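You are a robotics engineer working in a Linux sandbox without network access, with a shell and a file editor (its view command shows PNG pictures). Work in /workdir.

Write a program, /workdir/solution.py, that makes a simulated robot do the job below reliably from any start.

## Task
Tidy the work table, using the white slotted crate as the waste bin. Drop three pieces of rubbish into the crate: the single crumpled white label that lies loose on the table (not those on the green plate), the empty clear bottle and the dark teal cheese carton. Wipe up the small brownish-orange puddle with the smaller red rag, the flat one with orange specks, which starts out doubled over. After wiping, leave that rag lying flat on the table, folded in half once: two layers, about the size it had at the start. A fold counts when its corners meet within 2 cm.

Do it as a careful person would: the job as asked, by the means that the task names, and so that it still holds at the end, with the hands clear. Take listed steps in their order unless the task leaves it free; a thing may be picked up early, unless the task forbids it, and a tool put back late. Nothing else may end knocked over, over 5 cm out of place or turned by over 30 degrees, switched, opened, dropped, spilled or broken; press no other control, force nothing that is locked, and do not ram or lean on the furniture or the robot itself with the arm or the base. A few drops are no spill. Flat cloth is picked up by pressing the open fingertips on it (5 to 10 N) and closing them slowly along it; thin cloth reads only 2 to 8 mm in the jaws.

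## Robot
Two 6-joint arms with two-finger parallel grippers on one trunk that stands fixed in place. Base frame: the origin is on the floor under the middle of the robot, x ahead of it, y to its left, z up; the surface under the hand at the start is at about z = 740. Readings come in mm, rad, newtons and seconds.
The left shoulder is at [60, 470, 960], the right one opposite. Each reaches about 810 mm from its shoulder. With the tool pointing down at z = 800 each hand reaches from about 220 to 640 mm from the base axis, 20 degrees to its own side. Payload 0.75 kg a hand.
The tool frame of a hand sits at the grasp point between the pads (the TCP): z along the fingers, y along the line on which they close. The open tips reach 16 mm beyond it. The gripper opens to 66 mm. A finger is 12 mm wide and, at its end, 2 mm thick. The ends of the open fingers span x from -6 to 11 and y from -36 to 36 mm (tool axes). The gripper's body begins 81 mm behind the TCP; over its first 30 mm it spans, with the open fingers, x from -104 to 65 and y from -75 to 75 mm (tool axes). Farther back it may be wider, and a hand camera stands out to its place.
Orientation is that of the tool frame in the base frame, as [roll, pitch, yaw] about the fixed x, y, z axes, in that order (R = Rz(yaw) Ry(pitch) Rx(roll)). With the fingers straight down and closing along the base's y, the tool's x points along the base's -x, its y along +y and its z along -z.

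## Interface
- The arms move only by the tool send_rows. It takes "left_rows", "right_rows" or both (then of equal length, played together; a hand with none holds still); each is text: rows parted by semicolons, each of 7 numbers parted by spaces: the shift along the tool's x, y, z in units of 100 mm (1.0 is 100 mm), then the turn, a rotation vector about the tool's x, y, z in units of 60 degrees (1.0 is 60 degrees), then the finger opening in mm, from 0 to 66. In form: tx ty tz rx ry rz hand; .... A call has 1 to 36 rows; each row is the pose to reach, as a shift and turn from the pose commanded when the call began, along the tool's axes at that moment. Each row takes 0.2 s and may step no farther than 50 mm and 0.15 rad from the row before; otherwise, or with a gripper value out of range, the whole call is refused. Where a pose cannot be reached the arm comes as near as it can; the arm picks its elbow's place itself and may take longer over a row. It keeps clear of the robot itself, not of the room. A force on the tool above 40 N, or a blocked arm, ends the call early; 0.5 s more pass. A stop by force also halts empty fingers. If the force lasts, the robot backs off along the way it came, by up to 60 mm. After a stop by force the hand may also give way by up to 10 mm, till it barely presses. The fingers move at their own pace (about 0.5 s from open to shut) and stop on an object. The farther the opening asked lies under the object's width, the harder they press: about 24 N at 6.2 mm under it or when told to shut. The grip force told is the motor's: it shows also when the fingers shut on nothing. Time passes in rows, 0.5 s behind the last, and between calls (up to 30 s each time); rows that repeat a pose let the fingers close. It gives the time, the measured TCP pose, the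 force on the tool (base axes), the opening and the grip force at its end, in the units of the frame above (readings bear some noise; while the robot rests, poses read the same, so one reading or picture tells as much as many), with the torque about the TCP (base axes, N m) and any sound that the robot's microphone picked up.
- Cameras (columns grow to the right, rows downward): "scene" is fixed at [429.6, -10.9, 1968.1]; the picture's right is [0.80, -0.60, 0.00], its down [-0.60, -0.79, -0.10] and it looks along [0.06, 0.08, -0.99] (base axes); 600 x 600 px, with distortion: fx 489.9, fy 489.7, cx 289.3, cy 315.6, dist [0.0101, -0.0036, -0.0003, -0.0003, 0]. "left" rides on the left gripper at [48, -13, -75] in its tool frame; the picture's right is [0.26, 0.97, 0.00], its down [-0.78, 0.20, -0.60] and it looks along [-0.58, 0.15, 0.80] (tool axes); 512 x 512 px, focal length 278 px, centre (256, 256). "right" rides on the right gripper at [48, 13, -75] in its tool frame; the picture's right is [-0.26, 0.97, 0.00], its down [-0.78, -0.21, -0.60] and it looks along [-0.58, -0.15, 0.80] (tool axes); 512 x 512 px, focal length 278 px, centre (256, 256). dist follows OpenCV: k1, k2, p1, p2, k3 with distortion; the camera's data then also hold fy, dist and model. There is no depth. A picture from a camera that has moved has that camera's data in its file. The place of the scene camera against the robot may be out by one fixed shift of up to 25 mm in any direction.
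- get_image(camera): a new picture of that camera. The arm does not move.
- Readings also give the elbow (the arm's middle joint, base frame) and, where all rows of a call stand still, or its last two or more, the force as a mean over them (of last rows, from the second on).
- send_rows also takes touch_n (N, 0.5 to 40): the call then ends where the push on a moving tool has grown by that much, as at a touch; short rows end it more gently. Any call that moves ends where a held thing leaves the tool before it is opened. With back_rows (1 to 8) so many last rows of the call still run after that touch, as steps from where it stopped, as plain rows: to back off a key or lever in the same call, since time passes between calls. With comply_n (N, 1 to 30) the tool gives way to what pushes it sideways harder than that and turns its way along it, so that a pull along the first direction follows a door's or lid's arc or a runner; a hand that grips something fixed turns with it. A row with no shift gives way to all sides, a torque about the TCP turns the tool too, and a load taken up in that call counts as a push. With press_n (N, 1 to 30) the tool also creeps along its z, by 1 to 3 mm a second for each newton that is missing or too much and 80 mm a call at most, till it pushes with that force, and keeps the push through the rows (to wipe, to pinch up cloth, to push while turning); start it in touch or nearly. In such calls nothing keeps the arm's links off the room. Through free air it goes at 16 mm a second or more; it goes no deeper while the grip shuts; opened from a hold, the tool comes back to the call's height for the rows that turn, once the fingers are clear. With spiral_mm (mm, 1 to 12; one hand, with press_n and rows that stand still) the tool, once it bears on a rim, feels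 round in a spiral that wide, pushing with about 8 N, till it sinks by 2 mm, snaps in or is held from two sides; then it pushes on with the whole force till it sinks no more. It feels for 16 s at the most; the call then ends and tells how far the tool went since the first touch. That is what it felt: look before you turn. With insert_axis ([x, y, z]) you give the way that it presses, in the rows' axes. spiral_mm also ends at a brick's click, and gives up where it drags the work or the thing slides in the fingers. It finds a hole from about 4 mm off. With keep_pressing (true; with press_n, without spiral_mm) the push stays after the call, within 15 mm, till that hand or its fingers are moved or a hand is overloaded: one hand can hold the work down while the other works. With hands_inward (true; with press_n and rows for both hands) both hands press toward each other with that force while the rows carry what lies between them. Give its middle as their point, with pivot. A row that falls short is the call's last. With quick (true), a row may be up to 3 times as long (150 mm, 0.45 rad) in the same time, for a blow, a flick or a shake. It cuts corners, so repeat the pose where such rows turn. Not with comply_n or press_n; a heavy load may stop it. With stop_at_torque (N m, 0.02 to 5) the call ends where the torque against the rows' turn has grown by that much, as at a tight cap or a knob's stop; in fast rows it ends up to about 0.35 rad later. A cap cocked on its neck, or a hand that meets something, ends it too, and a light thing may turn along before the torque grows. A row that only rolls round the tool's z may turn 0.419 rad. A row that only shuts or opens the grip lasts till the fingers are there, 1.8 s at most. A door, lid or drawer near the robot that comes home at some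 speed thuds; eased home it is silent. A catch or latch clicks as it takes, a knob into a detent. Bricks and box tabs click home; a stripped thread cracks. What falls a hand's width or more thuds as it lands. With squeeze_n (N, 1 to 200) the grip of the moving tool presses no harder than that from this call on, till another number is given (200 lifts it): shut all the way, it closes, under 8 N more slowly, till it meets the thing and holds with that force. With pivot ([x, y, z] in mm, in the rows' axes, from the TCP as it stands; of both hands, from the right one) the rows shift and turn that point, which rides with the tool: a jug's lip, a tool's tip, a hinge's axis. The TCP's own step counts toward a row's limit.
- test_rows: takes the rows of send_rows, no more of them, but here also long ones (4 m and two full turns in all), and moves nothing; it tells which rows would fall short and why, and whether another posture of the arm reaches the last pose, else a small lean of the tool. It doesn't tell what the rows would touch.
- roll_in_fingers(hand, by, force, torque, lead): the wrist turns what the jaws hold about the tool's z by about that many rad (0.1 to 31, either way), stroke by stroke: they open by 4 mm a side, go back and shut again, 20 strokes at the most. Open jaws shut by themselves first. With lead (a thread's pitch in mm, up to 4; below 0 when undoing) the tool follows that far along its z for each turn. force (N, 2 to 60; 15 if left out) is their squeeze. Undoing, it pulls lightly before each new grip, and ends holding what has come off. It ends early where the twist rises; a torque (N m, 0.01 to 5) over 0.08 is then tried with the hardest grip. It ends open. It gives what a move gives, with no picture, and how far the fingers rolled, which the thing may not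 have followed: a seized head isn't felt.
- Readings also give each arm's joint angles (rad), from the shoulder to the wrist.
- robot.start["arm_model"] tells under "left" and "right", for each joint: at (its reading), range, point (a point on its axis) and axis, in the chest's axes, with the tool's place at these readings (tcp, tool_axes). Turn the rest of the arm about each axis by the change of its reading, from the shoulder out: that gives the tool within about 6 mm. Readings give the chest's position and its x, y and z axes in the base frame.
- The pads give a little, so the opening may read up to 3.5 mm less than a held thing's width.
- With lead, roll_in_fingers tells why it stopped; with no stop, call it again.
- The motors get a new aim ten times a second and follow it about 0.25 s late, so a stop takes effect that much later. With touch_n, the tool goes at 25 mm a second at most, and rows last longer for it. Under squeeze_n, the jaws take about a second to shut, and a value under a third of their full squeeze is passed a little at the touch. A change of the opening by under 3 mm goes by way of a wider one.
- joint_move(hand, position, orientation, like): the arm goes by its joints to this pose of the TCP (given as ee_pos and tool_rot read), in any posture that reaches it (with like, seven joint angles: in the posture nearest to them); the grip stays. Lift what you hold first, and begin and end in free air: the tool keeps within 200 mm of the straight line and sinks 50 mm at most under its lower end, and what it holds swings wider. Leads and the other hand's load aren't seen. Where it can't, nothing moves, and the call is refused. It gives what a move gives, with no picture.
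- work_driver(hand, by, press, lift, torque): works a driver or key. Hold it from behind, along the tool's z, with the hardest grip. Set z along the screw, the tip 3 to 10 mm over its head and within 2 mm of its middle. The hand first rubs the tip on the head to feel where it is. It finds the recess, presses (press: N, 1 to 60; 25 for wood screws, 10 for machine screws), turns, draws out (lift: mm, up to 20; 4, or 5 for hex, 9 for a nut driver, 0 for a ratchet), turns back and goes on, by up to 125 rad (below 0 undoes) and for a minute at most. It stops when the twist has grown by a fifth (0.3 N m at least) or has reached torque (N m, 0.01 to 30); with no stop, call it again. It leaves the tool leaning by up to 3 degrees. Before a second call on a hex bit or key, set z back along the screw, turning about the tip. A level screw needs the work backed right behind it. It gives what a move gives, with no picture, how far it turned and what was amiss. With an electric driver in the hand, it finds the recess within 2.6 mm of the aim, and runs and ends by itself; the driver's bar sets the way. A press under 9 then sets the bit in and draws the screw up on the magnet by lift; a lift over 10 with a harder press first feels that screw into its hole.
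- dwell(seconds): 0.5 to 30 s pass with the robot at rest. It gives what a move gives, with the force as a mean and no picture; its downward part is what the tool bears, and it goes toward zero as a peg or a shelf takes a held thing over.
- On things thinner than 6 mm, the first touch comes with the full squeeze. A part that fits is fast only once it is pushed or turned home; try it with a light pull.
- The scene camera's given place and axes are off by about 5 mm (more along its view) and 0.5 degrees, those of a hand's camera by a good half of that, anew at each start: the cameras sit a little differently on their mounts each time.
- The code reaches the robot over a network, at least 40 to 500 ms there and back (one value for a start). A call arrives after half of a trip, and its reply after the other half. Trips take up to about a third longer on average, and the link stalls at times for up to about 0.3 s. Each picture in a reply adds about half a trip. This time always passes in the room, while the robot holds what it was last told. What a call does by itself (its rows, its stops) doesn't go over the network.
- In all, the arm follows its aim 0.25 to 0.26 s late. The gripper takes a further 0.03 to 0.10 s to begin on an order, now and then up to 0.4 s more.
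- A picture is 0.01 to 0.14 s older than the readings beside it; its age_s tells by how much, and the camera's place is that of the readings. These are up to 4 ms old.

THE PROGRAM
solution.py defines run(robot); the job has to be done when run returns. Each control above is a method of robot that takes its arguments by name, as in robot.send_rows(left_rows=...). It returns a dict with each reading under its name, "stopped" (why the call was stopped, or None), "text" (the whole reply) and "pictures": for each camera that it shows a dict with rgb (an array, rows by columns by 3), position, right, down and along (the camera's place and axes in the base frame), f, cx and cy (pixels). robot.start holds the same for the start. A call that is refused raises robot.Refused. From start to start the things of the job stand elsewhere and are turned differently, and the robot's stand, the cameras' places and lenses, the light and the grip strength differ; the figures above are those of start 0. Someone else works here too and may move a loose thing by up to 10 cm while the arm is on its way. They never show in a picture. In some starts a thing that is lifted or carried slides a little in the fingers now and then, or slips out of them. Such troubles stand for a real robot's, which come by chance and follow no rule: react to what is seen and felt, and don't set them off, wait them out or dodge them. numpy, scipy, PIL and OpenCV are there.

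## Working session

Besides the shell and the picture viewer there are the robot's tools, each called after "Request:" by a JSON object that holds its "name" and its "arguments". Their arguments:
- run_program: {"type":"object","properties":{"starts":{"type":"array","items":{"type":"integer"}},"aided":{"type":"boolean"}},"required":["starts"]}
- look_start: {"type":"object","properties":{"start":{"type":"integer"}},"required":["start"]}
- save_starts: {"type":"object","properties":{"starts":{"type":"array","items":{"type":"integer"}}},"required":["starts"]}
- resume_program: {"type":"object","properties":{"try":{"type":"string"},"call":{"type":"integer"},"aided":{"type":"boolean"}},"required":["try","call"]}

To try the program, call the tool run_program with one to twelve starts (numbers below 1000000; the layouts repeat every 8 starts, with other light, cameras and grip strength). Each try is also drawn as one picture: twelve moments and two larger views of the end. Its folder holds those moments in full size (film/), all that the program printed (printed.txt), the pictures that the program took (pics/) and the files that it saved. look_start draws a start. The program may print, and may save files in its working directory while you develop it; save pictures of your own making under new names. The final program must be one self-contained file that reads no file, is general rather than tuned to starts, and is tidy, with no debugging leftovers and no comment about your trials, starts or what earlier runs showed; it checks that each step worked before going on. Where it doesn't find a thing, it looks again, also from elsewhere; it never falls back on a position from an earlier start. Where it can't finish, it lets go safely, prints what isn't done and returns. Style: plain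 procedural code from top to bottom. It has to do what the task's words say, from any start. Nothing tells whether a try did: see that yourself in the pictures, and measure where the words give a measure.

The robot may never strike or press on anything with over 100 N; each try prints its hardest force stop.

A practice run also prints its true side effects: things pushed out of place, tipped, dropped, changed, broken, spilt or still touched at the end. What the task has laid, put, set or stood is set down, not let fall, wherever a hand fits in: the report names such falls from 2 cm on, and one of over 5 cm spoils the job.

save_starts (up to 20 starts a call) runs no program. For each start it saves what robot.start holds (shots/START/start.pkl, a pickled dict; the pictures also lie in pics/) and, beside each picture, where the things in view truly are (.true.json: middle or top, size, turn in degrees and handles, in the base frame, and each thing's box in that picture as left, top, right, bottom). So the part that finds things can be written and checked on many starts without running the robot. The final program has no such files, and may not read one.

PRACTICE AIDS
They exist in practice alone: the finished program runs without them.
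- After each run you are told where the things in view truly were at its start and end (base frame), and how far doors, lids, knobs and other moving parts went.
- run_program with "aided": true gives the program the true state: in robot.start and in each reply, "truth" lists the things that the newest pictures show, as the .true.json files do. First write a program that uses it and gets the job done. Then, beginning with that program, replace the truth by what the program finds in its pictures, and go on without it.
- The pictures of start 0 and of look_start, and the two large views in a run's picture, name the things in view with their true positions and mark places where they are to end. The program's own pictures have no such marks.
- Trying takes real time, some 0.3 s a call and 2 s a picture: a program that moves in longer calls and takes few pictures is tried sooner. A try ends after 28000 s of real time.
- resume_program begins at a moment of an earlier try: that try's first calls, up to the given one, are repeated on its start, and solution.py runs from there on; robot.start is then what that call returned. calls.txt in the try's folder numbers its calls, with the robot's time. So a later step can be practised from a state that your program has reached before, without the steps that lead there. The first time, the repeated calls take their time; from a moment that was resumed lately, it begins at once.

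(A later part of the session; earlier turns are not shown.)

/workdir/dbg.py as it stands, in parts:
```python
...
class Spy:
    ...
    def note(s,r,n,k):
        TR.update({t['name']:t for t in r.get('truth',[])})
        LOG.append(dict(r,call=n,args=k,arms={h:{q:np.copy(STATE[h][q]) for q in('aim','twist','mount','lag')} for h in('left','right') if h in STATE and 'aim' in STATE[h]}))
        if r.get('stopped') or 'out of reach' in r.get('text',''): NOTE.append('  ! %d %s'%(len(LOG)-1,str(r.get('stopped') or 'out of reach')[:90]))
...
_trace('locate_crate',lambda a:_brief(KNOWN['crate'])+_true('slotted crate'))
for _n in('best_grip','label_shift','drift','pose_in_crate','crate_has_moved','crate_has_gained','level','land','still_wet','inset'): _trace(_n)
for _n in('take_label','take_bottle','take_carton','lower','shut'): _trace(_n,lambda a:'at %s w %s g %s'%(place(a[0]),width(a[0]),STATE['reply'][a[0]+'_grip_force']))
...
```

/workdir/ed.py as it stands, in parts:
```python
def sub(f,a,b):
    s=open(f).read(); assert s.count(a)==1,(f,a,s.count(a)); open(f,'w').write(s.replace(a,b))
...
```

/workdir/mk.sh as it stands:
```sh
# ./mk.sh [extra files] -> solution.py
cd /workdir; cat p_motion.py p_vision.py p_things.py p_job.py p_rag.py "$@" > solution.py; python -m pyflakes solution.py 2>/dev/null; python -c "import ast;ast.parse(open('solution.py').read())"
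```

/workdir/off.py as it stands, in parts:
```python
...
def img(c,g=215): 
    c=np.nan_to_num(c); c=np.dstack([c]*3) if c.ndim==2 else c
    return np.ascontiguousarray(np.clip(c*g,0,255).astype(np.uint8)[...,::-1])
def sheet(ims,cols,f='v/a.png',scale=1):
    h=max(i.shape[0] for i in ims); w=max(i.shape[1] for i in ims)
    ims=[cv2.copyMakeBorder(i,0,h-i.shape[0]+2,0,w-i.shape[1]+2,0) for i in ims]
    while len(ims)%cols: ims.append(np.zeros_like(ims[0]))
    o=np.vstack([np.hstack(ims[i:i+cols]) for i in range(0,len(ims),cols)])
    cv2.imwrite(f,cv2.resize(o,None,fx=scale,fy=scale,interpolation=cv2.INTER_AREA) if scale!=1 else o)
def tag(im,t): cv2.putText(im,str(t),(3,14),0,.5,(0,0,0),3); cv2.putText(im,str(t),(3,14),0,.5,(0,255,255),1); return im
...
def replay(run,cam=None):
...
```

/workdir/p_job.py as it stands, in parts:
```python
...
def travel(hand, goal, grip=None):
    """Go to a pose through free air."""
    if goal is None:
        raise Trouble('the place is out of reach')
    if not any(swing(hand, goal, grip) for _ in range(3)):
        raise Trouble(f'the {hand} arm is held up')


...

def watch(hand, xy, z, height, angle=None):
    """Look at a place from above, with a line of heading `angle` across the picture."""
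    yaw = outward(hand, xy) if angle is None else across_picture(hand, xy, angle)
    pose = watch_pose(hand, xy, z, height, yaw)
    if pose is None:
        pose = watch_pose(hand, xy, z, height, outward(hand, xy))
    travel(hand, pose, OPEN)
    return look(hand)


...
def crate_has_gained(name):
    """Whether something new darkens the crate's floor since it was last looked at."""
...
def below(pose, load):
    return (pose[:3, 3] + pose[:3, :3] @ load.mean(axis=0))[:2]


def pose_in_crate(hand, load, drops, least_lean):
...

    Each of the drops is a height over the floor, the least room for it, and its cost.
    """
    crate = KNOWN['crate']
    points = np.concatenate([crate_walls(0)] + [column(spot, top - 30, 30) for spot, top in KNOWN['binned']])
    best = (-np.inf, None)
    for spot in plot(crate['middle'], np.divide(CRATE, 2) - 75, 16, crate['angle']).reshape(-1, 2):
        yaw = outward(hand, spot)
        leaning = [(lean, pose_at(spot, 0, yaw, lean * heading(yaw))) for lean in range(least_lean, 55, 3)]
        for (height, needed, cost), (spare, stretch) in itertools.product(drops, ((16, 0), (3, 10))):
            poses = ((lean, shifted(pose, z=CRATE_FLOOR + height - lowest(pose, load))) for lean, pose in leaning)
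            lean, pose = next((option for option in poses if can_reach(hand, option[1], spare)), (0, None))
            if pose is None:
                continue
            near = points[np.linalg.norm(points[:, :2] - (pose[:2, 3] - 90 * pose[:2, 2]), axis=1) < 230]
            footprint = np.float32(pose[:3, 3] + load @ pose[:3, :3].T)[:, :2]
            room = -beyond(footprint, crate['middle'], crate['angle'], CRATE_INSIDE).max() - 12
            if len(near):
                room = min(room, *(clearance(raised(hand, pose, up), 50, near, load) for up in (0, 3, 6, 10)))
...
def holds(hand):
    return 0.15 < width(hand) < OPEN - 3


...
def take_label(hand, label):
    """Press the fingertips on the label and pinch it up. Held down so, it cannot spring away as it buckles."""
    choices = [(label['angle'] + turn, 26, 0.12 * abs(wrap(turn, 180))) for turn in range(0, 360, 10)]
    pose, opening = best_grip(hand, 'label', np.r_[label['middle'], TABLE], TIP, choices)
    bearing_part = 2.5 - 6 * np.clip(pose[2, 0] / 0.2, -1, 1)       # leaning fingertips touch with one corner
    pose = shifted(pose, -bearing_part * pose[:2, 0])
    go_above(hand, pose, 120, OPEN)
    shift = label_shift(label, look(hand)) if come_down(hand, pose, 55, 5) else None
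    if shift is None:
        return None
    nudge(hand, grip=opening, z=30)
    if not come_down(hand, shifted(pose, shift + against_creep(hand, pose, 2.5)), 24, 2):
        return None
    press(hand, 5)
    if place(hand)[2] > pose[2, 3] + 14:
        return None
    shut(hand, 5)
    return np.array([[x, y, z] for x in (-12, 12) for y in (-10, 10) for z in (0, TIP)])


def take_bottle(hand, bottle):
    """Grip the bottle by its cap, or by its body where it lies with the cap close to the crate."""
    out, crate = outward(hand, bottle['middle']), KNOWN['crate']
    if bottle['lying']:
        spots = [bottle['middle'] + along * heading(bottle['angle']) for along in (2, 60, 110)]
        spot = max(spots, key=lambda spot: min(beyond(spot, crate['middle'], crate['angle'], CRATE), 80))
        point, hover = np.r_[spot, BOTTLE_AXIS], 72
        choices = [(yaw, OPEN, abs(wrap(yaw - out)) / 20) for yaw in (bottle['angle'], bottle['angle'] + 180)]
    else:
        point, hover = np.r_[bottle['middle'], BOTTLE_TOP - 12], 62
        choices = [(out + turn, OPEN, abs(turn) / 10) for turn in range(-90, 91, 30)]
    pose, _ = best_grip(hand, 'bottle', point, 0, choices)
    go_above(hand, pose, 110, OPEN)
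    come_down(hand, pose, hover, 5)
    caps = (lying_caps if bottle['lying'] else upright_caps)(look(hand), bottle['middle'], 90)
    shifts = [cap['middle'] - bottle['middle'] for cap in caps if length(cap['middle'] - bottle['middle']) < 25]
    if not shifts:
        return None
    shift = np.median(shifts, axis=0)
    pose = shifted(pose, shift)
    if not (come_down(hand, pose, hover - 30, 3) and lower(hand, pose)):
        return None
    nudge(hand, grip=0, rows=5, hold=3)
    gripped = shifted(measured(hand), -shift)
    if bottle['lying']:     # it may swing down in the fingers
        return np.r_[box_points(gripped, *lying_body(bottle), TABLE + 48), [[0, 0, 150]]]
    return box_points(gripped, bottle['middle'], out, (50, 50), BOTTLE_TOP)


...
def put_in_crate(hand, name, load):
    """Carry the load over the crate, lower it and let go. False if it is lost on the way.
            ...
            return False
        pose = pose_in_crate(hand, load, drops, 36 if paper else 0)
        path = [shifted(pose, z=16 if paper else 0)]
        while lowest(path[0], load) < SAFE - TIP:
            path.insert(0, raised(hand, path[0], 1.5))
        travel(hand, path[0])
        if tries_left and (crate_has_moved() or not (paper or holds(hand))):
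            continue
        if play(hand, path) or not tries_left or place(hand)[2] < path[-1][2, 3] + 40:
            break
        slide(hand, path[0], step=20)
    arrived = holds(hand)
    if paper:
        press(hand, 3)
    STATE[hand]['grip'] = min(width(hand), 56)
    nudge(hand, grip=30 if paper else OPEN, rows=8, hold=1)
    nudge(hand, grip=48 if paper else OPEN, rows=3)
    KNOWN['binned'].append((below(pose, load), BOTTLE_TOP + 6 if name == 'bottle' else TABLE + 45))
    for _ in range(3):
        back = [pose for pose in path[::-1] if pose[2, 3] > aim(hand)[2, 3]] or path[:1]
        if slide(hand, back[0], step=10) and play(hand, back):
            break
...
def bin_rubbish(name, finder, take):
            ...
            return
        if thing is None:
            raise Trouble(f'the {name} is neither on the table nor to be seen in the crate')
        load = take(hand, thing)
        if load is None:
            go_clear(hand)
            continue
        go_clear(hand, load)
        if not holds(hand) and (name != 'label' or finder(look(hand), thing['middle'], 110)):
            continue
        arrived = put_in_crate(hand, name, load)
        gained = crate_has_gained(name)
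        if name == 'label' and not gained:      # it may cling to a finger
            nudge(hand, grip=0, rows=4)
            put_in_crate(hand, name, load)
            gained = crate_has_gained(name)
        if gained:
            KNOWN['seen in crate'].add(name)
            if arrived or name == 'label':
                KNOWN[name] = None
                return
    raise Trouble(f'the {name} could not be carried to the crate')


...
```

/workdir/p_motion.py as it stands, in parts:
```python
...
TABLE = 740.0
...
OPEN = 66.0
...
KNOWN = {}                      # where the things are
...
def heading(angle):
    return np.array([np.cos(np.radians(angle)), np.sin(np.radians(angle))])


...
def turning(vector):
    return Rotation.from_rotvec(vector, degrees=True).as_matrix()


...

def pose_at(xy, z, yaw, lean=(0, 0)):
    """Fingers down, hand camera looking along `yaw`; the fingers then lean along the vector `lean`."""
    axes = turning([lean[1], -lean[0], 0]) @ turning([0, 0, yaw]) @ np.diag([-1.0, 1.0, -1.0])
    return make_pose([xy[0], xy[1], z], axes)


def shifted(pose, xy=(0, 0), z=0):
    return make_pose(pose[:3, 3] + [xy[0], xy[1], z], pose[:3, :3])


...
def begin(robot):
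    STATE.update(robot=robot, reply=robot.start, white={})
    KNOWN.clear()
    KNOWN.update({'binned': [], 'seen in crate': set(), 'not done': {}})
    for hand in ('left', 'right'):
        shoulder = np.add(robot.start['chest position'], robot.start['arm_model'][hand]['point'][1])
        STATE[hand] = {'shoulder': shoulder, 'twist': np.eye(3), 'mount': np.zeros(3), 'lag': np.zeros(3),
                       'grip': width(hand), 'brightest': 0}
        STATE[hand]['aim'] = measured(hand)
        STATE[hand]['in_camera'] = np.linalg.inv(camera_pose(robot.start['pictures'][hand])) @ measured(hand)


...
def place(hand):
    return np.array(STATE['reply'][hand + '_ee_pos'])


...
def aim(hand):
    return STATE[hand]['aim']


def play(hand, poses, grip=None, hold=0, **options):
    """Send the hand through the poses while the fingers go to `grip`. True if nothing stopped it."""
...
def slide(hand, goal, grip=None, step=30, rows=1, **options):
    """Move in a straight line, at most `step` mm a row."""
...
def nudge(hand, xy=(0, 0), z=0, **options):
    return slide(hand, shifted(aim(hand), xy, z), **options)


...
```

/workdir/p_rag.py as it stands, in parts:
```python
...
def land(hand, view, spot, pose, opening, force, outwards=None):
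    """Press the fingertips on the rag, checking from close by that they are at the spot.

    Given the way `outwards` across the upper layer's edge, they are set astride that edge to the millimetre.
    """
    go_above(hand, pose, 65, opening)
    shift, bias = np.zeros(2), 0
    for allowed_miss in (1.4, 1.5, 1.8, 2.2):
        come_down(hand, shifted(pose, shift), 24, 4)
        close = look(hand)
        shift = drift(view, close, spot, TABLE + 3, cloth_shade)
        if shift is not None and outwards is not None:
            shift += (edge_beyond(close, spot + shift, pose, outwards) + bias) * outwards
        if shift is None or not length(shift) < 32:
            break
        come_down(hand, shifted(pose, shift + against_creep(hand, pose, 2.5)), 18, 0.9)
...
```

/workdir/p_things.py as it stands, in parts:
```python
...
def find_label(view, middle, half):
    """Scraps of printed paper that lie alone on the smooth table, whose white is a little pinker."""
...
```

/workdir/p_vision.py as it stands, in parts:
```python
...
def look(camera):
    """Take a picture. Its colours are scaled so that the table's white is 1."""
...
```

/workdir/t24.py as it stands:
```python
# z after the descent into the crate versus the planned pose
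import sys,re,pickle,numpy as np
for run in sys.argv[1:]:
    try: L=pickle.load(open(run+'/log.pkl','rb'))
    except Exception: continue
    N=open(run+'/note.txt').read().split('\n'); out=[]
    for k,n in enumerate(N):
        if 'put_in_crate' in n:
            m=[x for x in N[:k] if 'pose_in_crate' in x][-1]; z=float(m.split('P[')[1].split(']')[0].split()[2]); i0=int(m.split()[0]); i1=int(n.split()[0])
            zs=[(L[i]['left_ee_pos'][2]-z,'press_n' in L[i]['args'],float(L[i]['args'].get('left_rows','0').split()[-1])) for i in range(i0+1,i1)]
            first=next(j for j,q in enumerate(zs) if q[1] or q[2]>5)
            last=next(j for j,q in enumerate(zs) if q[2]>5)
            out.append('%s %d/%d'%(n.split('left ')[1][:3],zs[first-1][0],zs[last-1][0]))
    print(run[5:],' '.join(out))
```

```bash
cd /workdir && sed -i "s/for i in range(i0+1,i1)\]/for i in range(i0+1,i1) if 'left_ee_pos' in L[i]]/" t24.py && python t24.py runs/036* runs/037*
```

```text
036_start62 lab 29/-5
036_start63 lab 25/-1
036_start65 lab 23/-1
036_start66 lab 26/-8
036_start76 lab 26/-2
036_start77 lab 26/-1
036_start88 lab 29/0
036_start91 lab 23/2
036_start96 lab 26/0
036_start99 lab 26/4
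037_start104 lab 26/0 bot 11/11 car 5/5
037_start105 lab 25/-1 bot 13/13 car 7/7
037_start106 lab 27/-8 bot 11/11 car 8/8
037_start107 lab 24/3 bot 14/14 car 5/5
037_start108 lab 25/-2 bot 14/14 car -5/-5
037_start109 lab 24/0 bot 14/14 car 9/9
037_start110 lab 29/-6 bot 10/10 car 7/7
037_start111 lab 23/-3 lab 25/-3 lab 68/65 lab 0/-3 lab 49/47 lab 4/-2 bot 8/8 car 6/6
```

```bash
cd /workdir && cat off.py; grep -h "label" runs/037_start105/note.txt | cut -c1-150; ls t*.py | tr '\n' ' '; grep -l crate_has_gained t*.py
```

```text
# offline harness: exec the program parts, replay logged pictures
import pickle,glob,sys,json,numpy as np,cv2
src=''.join(open(f).read() for f in ['p_motion.py','p_vision.py']+[f for f in ['p_things.py','p_job.py','p_rag.py'] if glob.glob(f)])
exec(src)
np.set_printoptions(suppress=True,precision=1,linewidth=200)
class Fake:
    def __init__(s,start): s.start=start; s.now=start
    def get_image(s,camera): return s.now
def views(run,cam=None):
    "yield (index, view, truth) of a logged run; the reading is the last before the picture"
    L=pickle.load(open(run+'/log.pkl','rb')); f=Fake(L[0]); begin(f); T={}
    for i,r in enumerate(L):
        T.update({t['name']:t for t in r.get('truth',[])})
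        if 'left_ee_pos' in r: STATE['reply']=r
        for c in r.get('pictures',{}):
            if cam in (None,c): f.now=r; yield i,look(c),dict(T)
def shot(s):
    d=pickle.load(open(f'shots/{s}/start.pkl','rb')); begin(Fake(d))
    T={t['name']:t for c in ('scene','left','right') for t in json.load(open(f'shots/{s}/pics/000_{c}.true.json'))['things']}
    return {c:look(c) for c in ('scene','left','right')},T
def img(c,g=215): 
    c=np.nan_to_num(c); c=np.dstack([c]*3) if c.ndim==2 else c
    return np.ascontiguousarray(np.clip(c*g,0,255).astype(np.uint8)[...,::-1])
def sheet(ims,cols,f='v/a.png',scale=1):
    h=max(i.shape[0] for i in ims); w=max(i.shape[1] for i in ims)
    ims=[cv2.copyMakeBorder(i,0,h-i.shape[0]+2,0,w-i.shape[1]+2,0) for i in ims]
    while len(ims)%cols: ims.append(np.zeros_like(ims[0]))
    o=np.vstack([np.hstack(ims[i:i+cols]) for i in range(0,len(ims),cols)])
    cv2.imwrite(f,cv2.resize(o,None,fx=scale,fy=scale,interpolation=cv2.INTER_AREA) if scale!=1 else o)
def tag(im,t): cv2.putText(im,str(t),(3,14),0,.5,(0,0,0),3); cv2.putText(im,str(t),(3,14),0,.5,(0,255,255),1); return im
def cell(grid,p): 
    a=np.array([grid[0,1]-grid[0,0],grid[1,0]-grid[0,0]]).T
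    return (np.linalg.solve(a,(np.asarray(p,float).reshape(-1,2)-grid[0,0]).T).T).round().astype(np.int32)
def replay(run,cam=None):
    "like views, with the calibration that the program had at the time"
    L=pickle.load(open(run+'/log.pkl','rb')); f=Fake(L[0]); begin(f); T={}
    for i,r in enumerate(L):
        T.update({t['name']:t for t in r.get('truth',[])})
        if 'left_ee_pos' in r: STATE['reply']=r
        for h,a in r.get('arms',{}).items(): STATE[h].update({k:np.copy(x) for k,x in a.items()})
        if i:
            for c in r.get('pictures',{}):
                f.now=r; v=look(c); v['whole']=np.float32(r['pictures'][c]['rgb'])/STATE['white'][c]
                if cam in (None,c): yield i,v,dict(T)
def cached():
    shot(0)
    for tg,v,T,arm in pickle.load(open('cache.pkl','rb')):
        if arm: STATE[v['camera']].update(arm)
        yield tg,dict(v,colours=np.float32(v['colours'])),T
27 t45 seek(left find_label) -> {middle=[362.2 247. ] long=49.0 short=41.0 angle=180.0 z=743.0} [360 250 742]
27 t45 best_grip(left label) -> P[358. 254. 754.] z[ 23. -41. -88.] 26 
31 t54 label_shift() -> [1. 4.] 
38 t70 take_label(left) -> arr at [366.  251.5 757.2] w 1.5 g 29.3
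50 t99 put_in_crate(left label) -> True [745 272 754]
52 t101 crate_has_gained(label) -> True 
t1.py t10.py t11.py t12.py t13.py t14.py t15.py t16.py t17.py t18.py t19.py t2.py t20.py t21.py t22.py t23.py t24.py t3.py t4.py t5.py t6.py t7.py t8.py t9.py tc.py tc2.py tc3.py tm.py tm2.py tm3.py ts.py ts2.py tv.py tv2.py t15.py
```

```bash
cd /workdir && cat t15.py; cat ed.py
```

```text
# crate_has_gained on logged views, with and without registration
from off import *
import re
for run in sys.argv[1:]:
    N=open(run+'/note.txt').read(); m=re.search(r'(\d+) t\d+ locate_crate.*middle=\[ *([\d.]+) +([\d.]+) *\] angle=([\d.]+)',N)
    idx=[int(x) for x in re.findall(r'(\d+) t\d+ crate_has_gained',N)]; mid=np.array([float(m[2]),float(m[3])]); ang=float(m[4])
    grid=plot(mid,np.divide(CRATE_INSIDE,2)-8,1.0,ang); prev=None; out=[]
    for i,v,T in replay(run,'left'):
        if i==int(m[1]) or i in idx:
            sh=np.log(from_above(v,grid,CRATE_FLOOR).mean(axis=-1)+0.05)
            n=sum(beyond(T[k]['centre'],np.array(T['slotted crate']['centre'][:2]),T['slotted crate']['yaw']+90,CRATE)<0 and 740<T[k]['centre'][2]<900 for k in('crumpled label','empty bottle','cheese carton'))
            if prev is not None:
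                shades=np.array([prev[0],sh]); shades[:,np.isnan(shades).any(axis=0)]=np.nan
                old,new=(np.nan_to_num(blur(s,2)-blur(s,25)) for s in shades)
                a=np.sum(new<cv2.erode(old,disc(4))-0.08)
                b=min(np.sum(new<np.roll(cv2.erode(old,disc(4)),(dy,dx),(0,1))-0.08) for dx in range(-16,17,4) for dy in range(-16,17,4))
                out.append('%+d:%d/%d'%(n-prev[1],a,b))
            prev=(sh,n)
    print(run[5:],*out)
def sub(f,a,b):
    s=open(f).read(); assert s.count(a)==1,(f,a,s.count(a)); open(f,'w').write(s.replace(a,b))
def between(f,a,b,new):
    s=open(f).read(); i=s.index(a); j=s.index(b,i) if b else len(s); open(f,'w').write(s[:i]+new+s[j:])
```

```bash
cd /workdir && python t15.py runs/036* runs/037* runs/035* 2>&1 | tail -40
```

```text
036_start62 +1:501/501
036_start63 +1:543/543
036_start65 +1:474/464
036_start66 +1:356/356
036_start76 +1:666/545
036_start77 +1:683/674
036_start88 +1:1037/320
036_start91 +1:649/615
036_start96 +1:984/422
036_start99 +1:399/399
037_start104 +1:507/507 +1:1527/1527 +1:6627/6627
037_start105 +1:320/310 +1:1008/1008 +1:7038/7010
037_start106 +1:633/633 +1:3326/3326 +1:5430/5430
037_start107 +1:508/471 +1:1162/1162 +1:5241/5225
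037_start108 +1:606/606 +1:3030/3030 +1:6543/6347
037_start109 +1:531/531 +1:946/946 +1:6430/6430
037_start110 +1:384/323 +1:3268/3250 +1:6479/6184
037_start111 +0:11/11 +0:0/0 +0:57/4 +0:54/25 +1:796/593 +0:304/304 +1:2000/1995 +1:6189/6189
035_start60 +1:550/500
035_start61 +1:327/327
035_start64 +0:1285/20
035_start67 +0:65/7 +0:0/0 +0:947/756
035_start68 +1:610/610
035_start69 +1:610/610
035_start72 +0:72/9 +0:0/0
035_start75 +1:891/816
035_start80 +1:207/113
035_start83 +1:400/384
```

```bash
cd /workdir && cut -c1-170 runs/035_start67/note.txt | tail -22; cat > t25.py <<'E'
from off import *
import re
run=sys.argv[1]; N=open(run+'/note.txt').read(); idx=[int(x) for x in re.findall(r'(\d+) t\d+ (?:crate_has_gained|locate_crate)',N)]
sheet([tag(img(v['whole']),i) for i,v,T in replay(run,'left') if i in idx],4,scale=0.7)
E
python t25.py runs/035_start67
```

```text
  ! 38 stopped in row 3 (left hand): the held thing left the tool; the commanded pose is now the 
LAB dir 151 lean 24 roll 0 open 65 z754: ! |w40.0 [ 3 -4] r151 t15 f0.86 |w24.4 [  0 -17] r111 t13 f0.86 |w0.0 [-53  36] r38 t14 f0.92 g16
41 t70 take_label(left) -> arr at [352.8 183.1 753.8] w 0.0 g 16.3
45 t74 pose_in_crate(left) -> P[702. 361. 765.] z[ 40.  -7. -91.] 
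47 t82 crate_has_moved() -> False 
54 t99 put_in_crate(left label) -> False [295 198 744]
56 t101 crate_has_gained() -> False 
57 t103 pose_in_crate(left) -> P[674. 284. 765.] z[ 39. -12. -91.] 
59 t108 crate_has_moved() -> False 
67 t127 put_in_crate(left label) -> False [295 198 744]
69 t129 crate_has_gained() -> False 
77 t140 seek(left find_label) -> {middle=[298.3 189.5] long=50.1 short=40.2 angle=113.6 z=743.0} [295 198 744]
77 t140 best_grip(left label) -> P[301. 195. 755.] z[-18. -36. -91.] 64.31003119223351 
83 t149 label_shift() -> [-2.5  3.5] 
  ! 91 stopped in row 2 (left hand): the held thing left the tool; the commanded pose is now the 
LAB dir 45 lean -24 roll 0 open 66 z758: |w40.6 [5 4] r59 t15 f0.80 ! |w23.8 [ 0 26] r114 t13 f0.75 |w1.1 [-6 26] r135 t12 f0.75 g21
93 t166 take_label(left) -> arr at [299.1 196.4 758.2] w 1.1 g 21.1
96 t170 pose_in_crate(left) -> P[662. 416. 765.] z[ 41.  -4. -91.] 
98 t177 crate_has_moved() -> False 
105 t195 put_in_crate(left label) -> False [710 447 944]
107 t196 crate_has_gained() -> True 
LAB end [645.0, 410.0, 1037.0] off [77, 130, 20] {}
```

View /workdir/v/a.png

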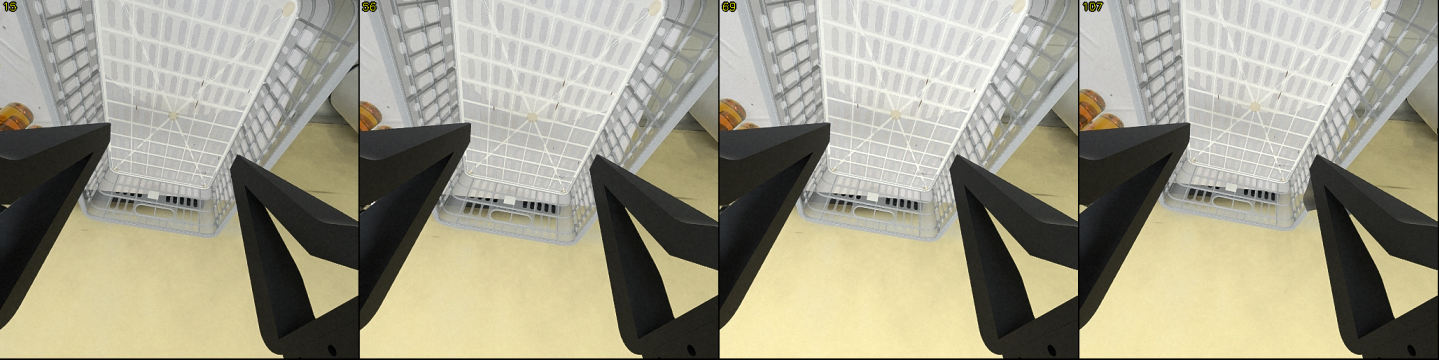

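```bash
cd /workdir && for r in runs/039*; do echo -n "$r: "; grep -h "inset\|shut(right" $r/note.txt | sed 's/.*inset(right) ->//; s/.*shut(right.*\] w/ w/' | tr -d '\n' | sed 's/ g \([0-9]*\)\.[0-9]/ g\1 |/g'; echo; done; python fp.py runs/039_start127 runs/039_start140 runs/039_start156 runs/039_start148 runs/039_start132| grep -v " shut \| pull "
```

```text
runs/039_start127:  8.6  w 1.3 g24 | 8.2  w 1.5 g0 | 6.9  8.3  w 0.8 g24 |
runs/039_start129:  8.3  w 1.3 g17 |
runs/039_start132:  8.4  w 1.6 g0 | 8.5  w 1.6 g0 | 8.9  w 1.3 g27 |
runs/039_start134:  9.5  w 1.2 g28 |
runs/039_start140:  7.6  9.8  w 1.4 g25 | 7.5  9.5  w 1.4 g0 | 8.5  w 1.4 g0 | 5.9  5.9  6.0  12.4  8.4  w 1.4 g32 |
runs/039_start148:  8.6  w 1.3 g28 |
runs/039_start156:  9.7  w 1.2 g32 | 8.2  w 2.0 g0 | 8.8  w 1.2 g33 |
039_start127 53 at [97. 37.] w 1.3 path -4,8,10 -7,12,9 -7,15,7
     free [ 4. 18. -4. 20. -2. 17.  0. -1.] z [0. 2. 4. 0.] top 755.0
039_start127 76 at [177.  69.] w 1.5 path 
     free [-0. -7.  0. -4. -2.  9. -4.  8.] z [0. 2. 4. 0.] top 754.0
039_start127 107 at [177.  69.] w 0.8 path -4,6,8 -4,8,8 -6,9,8
     free [ 0. -6.  0. -5. -6. 14. -5.  8.] z [0. 2. 4. 0.] top 754.0
039_start140 77 at [91. 33.] w 1.4 path -2,8,3 -2,8,5 -3,9,8 -7,14,7 -8,14,8
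     free [  1.  11.   5.  17. -11.  29.   0.   0.] z [0. 3. 4. 0.] top 754.0
039_start140 112 at [112.  44.] w 1.4 path 
     free [-1. -2. -3.  1.  1.  4.  1.  3.] z [0. 3. 4. 0.] top 756.0
039_start140 129 at [114.  50.] w 1.4 path -2,6,6
     free [ 0.  0. -1.  2. -1.  6. -1.  2.] z [0. 3. 4. 0.] top 755.0
039_start140 218 at [58. 55.] w 1.4 path -2,6,5 -3,0,9 -5,-2,10 -7,-3,10
     free [ 1. 14. -9.  6.  1. -4.  2. -5.] z [0. 6. 4. 0.] top 755.0
039_start156 52 at [94. 33.] w 1.2 path -3,5,4 -6,9,7 -8,12,7 -9,14,7
     free [ 4. 16. -5. 12. -6. 16.  0.  0.] z [4. 2. 4. 0.] top 760.0
039_start156 81 at [113.  38.] w 2.0 path -4,5,4
     free [-0.  2. -3. -1. -1.  3. -0.  1.] z [4. 3. 4. 0.] top 767.0
039_start156 101 at [170.  62.] w 1.2 path -5,6,3 -5,6,4 -4,5,9 -4,9,9 -5,10,7
     free [ -1. -14.   1.  -6. -10.  22.  -6.  10.] z [0. 2. 5. 1.] top 757.0
039_start148 44 at [93. 33.] w 1.3 path -2,7,4 -4,9,7 -7,12,7 -8,13,6
     free [  4.  16.  -6.  15. -10.  27.   0.   0.] z [2. 3. 4. 0.] top 755.0
039_start132 56 at [93. 35.] w 1.6 path -1,6,4 -1,7,4
     free [1. 3. 4. 8. 2. 0. 0. 0.] z [0. 4. 5. 0.] top 751.0
039_start132 77 at [95. 37.] w 1.6 path -2,6,4 -2,6,5
     free [ 1.  3. -2.  6.  4. -1.  1. -0.] z [1. 3. 4. 0.] top 753.0
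039_start132 98 at [94. 40.] w 1.3 path -2,7,4 -2,7,5 -5,8,8 -9,11,7 -9,12,7 -12,13,6
     free [  3.  15.  -9.   8. -11.  24.   2.   1.] z [2. 3. 4. 0.] top 765.0
```

```bash
cd /workdir && cp p_job.py old4_p_job.py && cp p_rag.py old4_p_rag.py && cp p_motion.py old4_p_motion.py && python - <<'E'
from ed import *
sub('p_motion.py','''def watch(hand, xy, z, height, angle=None):''','''def watch(hand, xy, z, height, angle=None, grip=OPEN):''') if 'def watch(hand' in open('p_motion.py').read() else sub('p_job.py','''def watch(hand, xy, z, height, angle=None):''','''def watch(hand, xy, z, height, angle=None, grip=OPEN):''')
sub('p_job.py','''    travel(hand, pose, OPEN)
    return look(hand)''','''    travel(hand, pose, grip)
    return look(hand)''')
sub('p_job.py','''    bearing_part = 2.5 - 6 * np.clip(pose[2, 0] / 0.2, -1, 1)       # leaning fingertips touch with one corner
    pose = shifted(pose, -bearing_part * pose[:2, 0])
''','''    bearing_part = 2.5 - 6 * np.clip(pose[2, 0] / 0.2, -1, 1)       # leaning fingertips touch with one corner
    pose = shifted(pose, -bearing_part * pose[:2, 0])
    pose[:3, :3] = leaning(KNOWN['label roll']) @ pose[:3, :3]
''')
sub('p_job.py','''def take_bottle(hand, bottle):''','''def label_stayed(hand, label, closing):
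    """Whether the label still lies on the table. If one finger dragged it along, the other is set lower next time."""
    found = find_label(watch(hand, label['middle'], label['z'], 290, grip=0), label['middle'], 130)
    dragged = (found[0]['middle'] - label['middle']) @ closing if found else 0
    if 4 < abs(dragged) < 25:
        KNOWN['label roll'] = np.clip(KNOWN['label roll'] - 2.5 * np.sign(dragged) * closing, -5, 5)
    return bool(found)


def take_bottle(hand, bottle):''')
sub('p_job.py','''        if not holds(hand) and (name != 'label' or finder(look(hand), thing['middle'], 110)):
            continue
        arrived = put_in_crate(hand, name, load)
        gained = crate_has_gained(name)
        if name == 'label' and not gained:      # it may cling to a finger
            nudge(hand, grip=0, rows=4)
            put_in_crate(hand, name, load)
            gained = crate_has_gained(name)
        if gained:
            KNOWN['seen in crate'].add(name)
            if arrived or name == 'label':
                KNOWN[name] = None
                return
''','''        if not holds(hand) and (name != 'label' or label_stayed(hand, thing, aim(hand)[:2, 1])):
            continue
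        before = len(KNOWN['binned'])
        arrived = put_in_crate(hand, name, load)
        gained = crate_has_gained(name)
        if name == 'label' and not gained:      # it may cling to a finger
            del KNOWN['binned'][before:]
            nudge(hand, grip=0, rows=4)
            put_in_crate(hand, name, load)
            gained = crate_has_gained(name)
        if not gained:
            del KNOWN['binned'][before:]
            continue
        KNOWN['seen in crate'].add(name)
        if arrived or name == 'label':
            KNOWN[name] = None
            return
''')
sub('p_job.py','''        if play(hand, path) or not tries_left or place(hand)[2] < path[-1][2, 3] + 40:
            break
        slide(hand, path[0], step=20)
''','''        play(hand, path)
        if not tries_left or place(hand)[2] < path[-1][2, 3] + (22 if paper else 40):
            break
        KNOWN['binned'].append((below(pose, load), TABLE + 45))     # something is in the way there
        slide(hand, path[0], step=20)
''')
sub('p_motion.py','''def pose_at(xy, z, yaw, lean=(0, 0)):
    """Fingers down, hand camera looking along `yaw`; the fingers then lean along the vector `lean`."""
    axes = turning([lean[1], -lean[0], 0]) @ turning''','''def leaning(lean):
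    return turning([lean[1], -lean[0], 0])


def pose_at(xy, z, yaw, lean=(0, 0)):
    """Fingers down, hand camera looking along `yaw`; the fingers then lean along the vector `lean`."""
    axes = leaning(lean) @ turning''')
sub('p_motion.py',"""'seen in crate': set(), 'not done': {}})""","""'seen in crate': set(), 'not done': {}, 'label roll': np.zeros(2)})""")
sub('p_job.py','''        leaning = [(lean, pose_at(spot, 0, yaw, lean * heading(yaw))) for lean in range(least_lean, 55, 3)]''','''        tilted = [(lean, pose_at(spot, 0, yaw, lean * heading(yaw))) for lean in range(least_lean, 55, 3)]''')
sub('p_job.py','for lean, pose in leaning)','for lean, pose in tilted)')
sub('p_rag.py','shift, bias = np.zeros(2), 0\n','shift, bias = np.zeros(2), -0.8\n')
sub('dbg.py',"'still_wet','inset')","'still_wet','inset','label_stayed')")
E
./mk.sh dbg.py; awk 'length>120{print FILENAME": "FNR": "length}' p_*.py
```

```text
p_job.py: 43: 122
p_job.py: 146: 125
p_job.py: 161: 121
p_rag.py: 171: 122
p_rag.py: 283: 121
p_things.py: 61: 123
p_things.py: 110: 122
p_things.py: 137: 121
```

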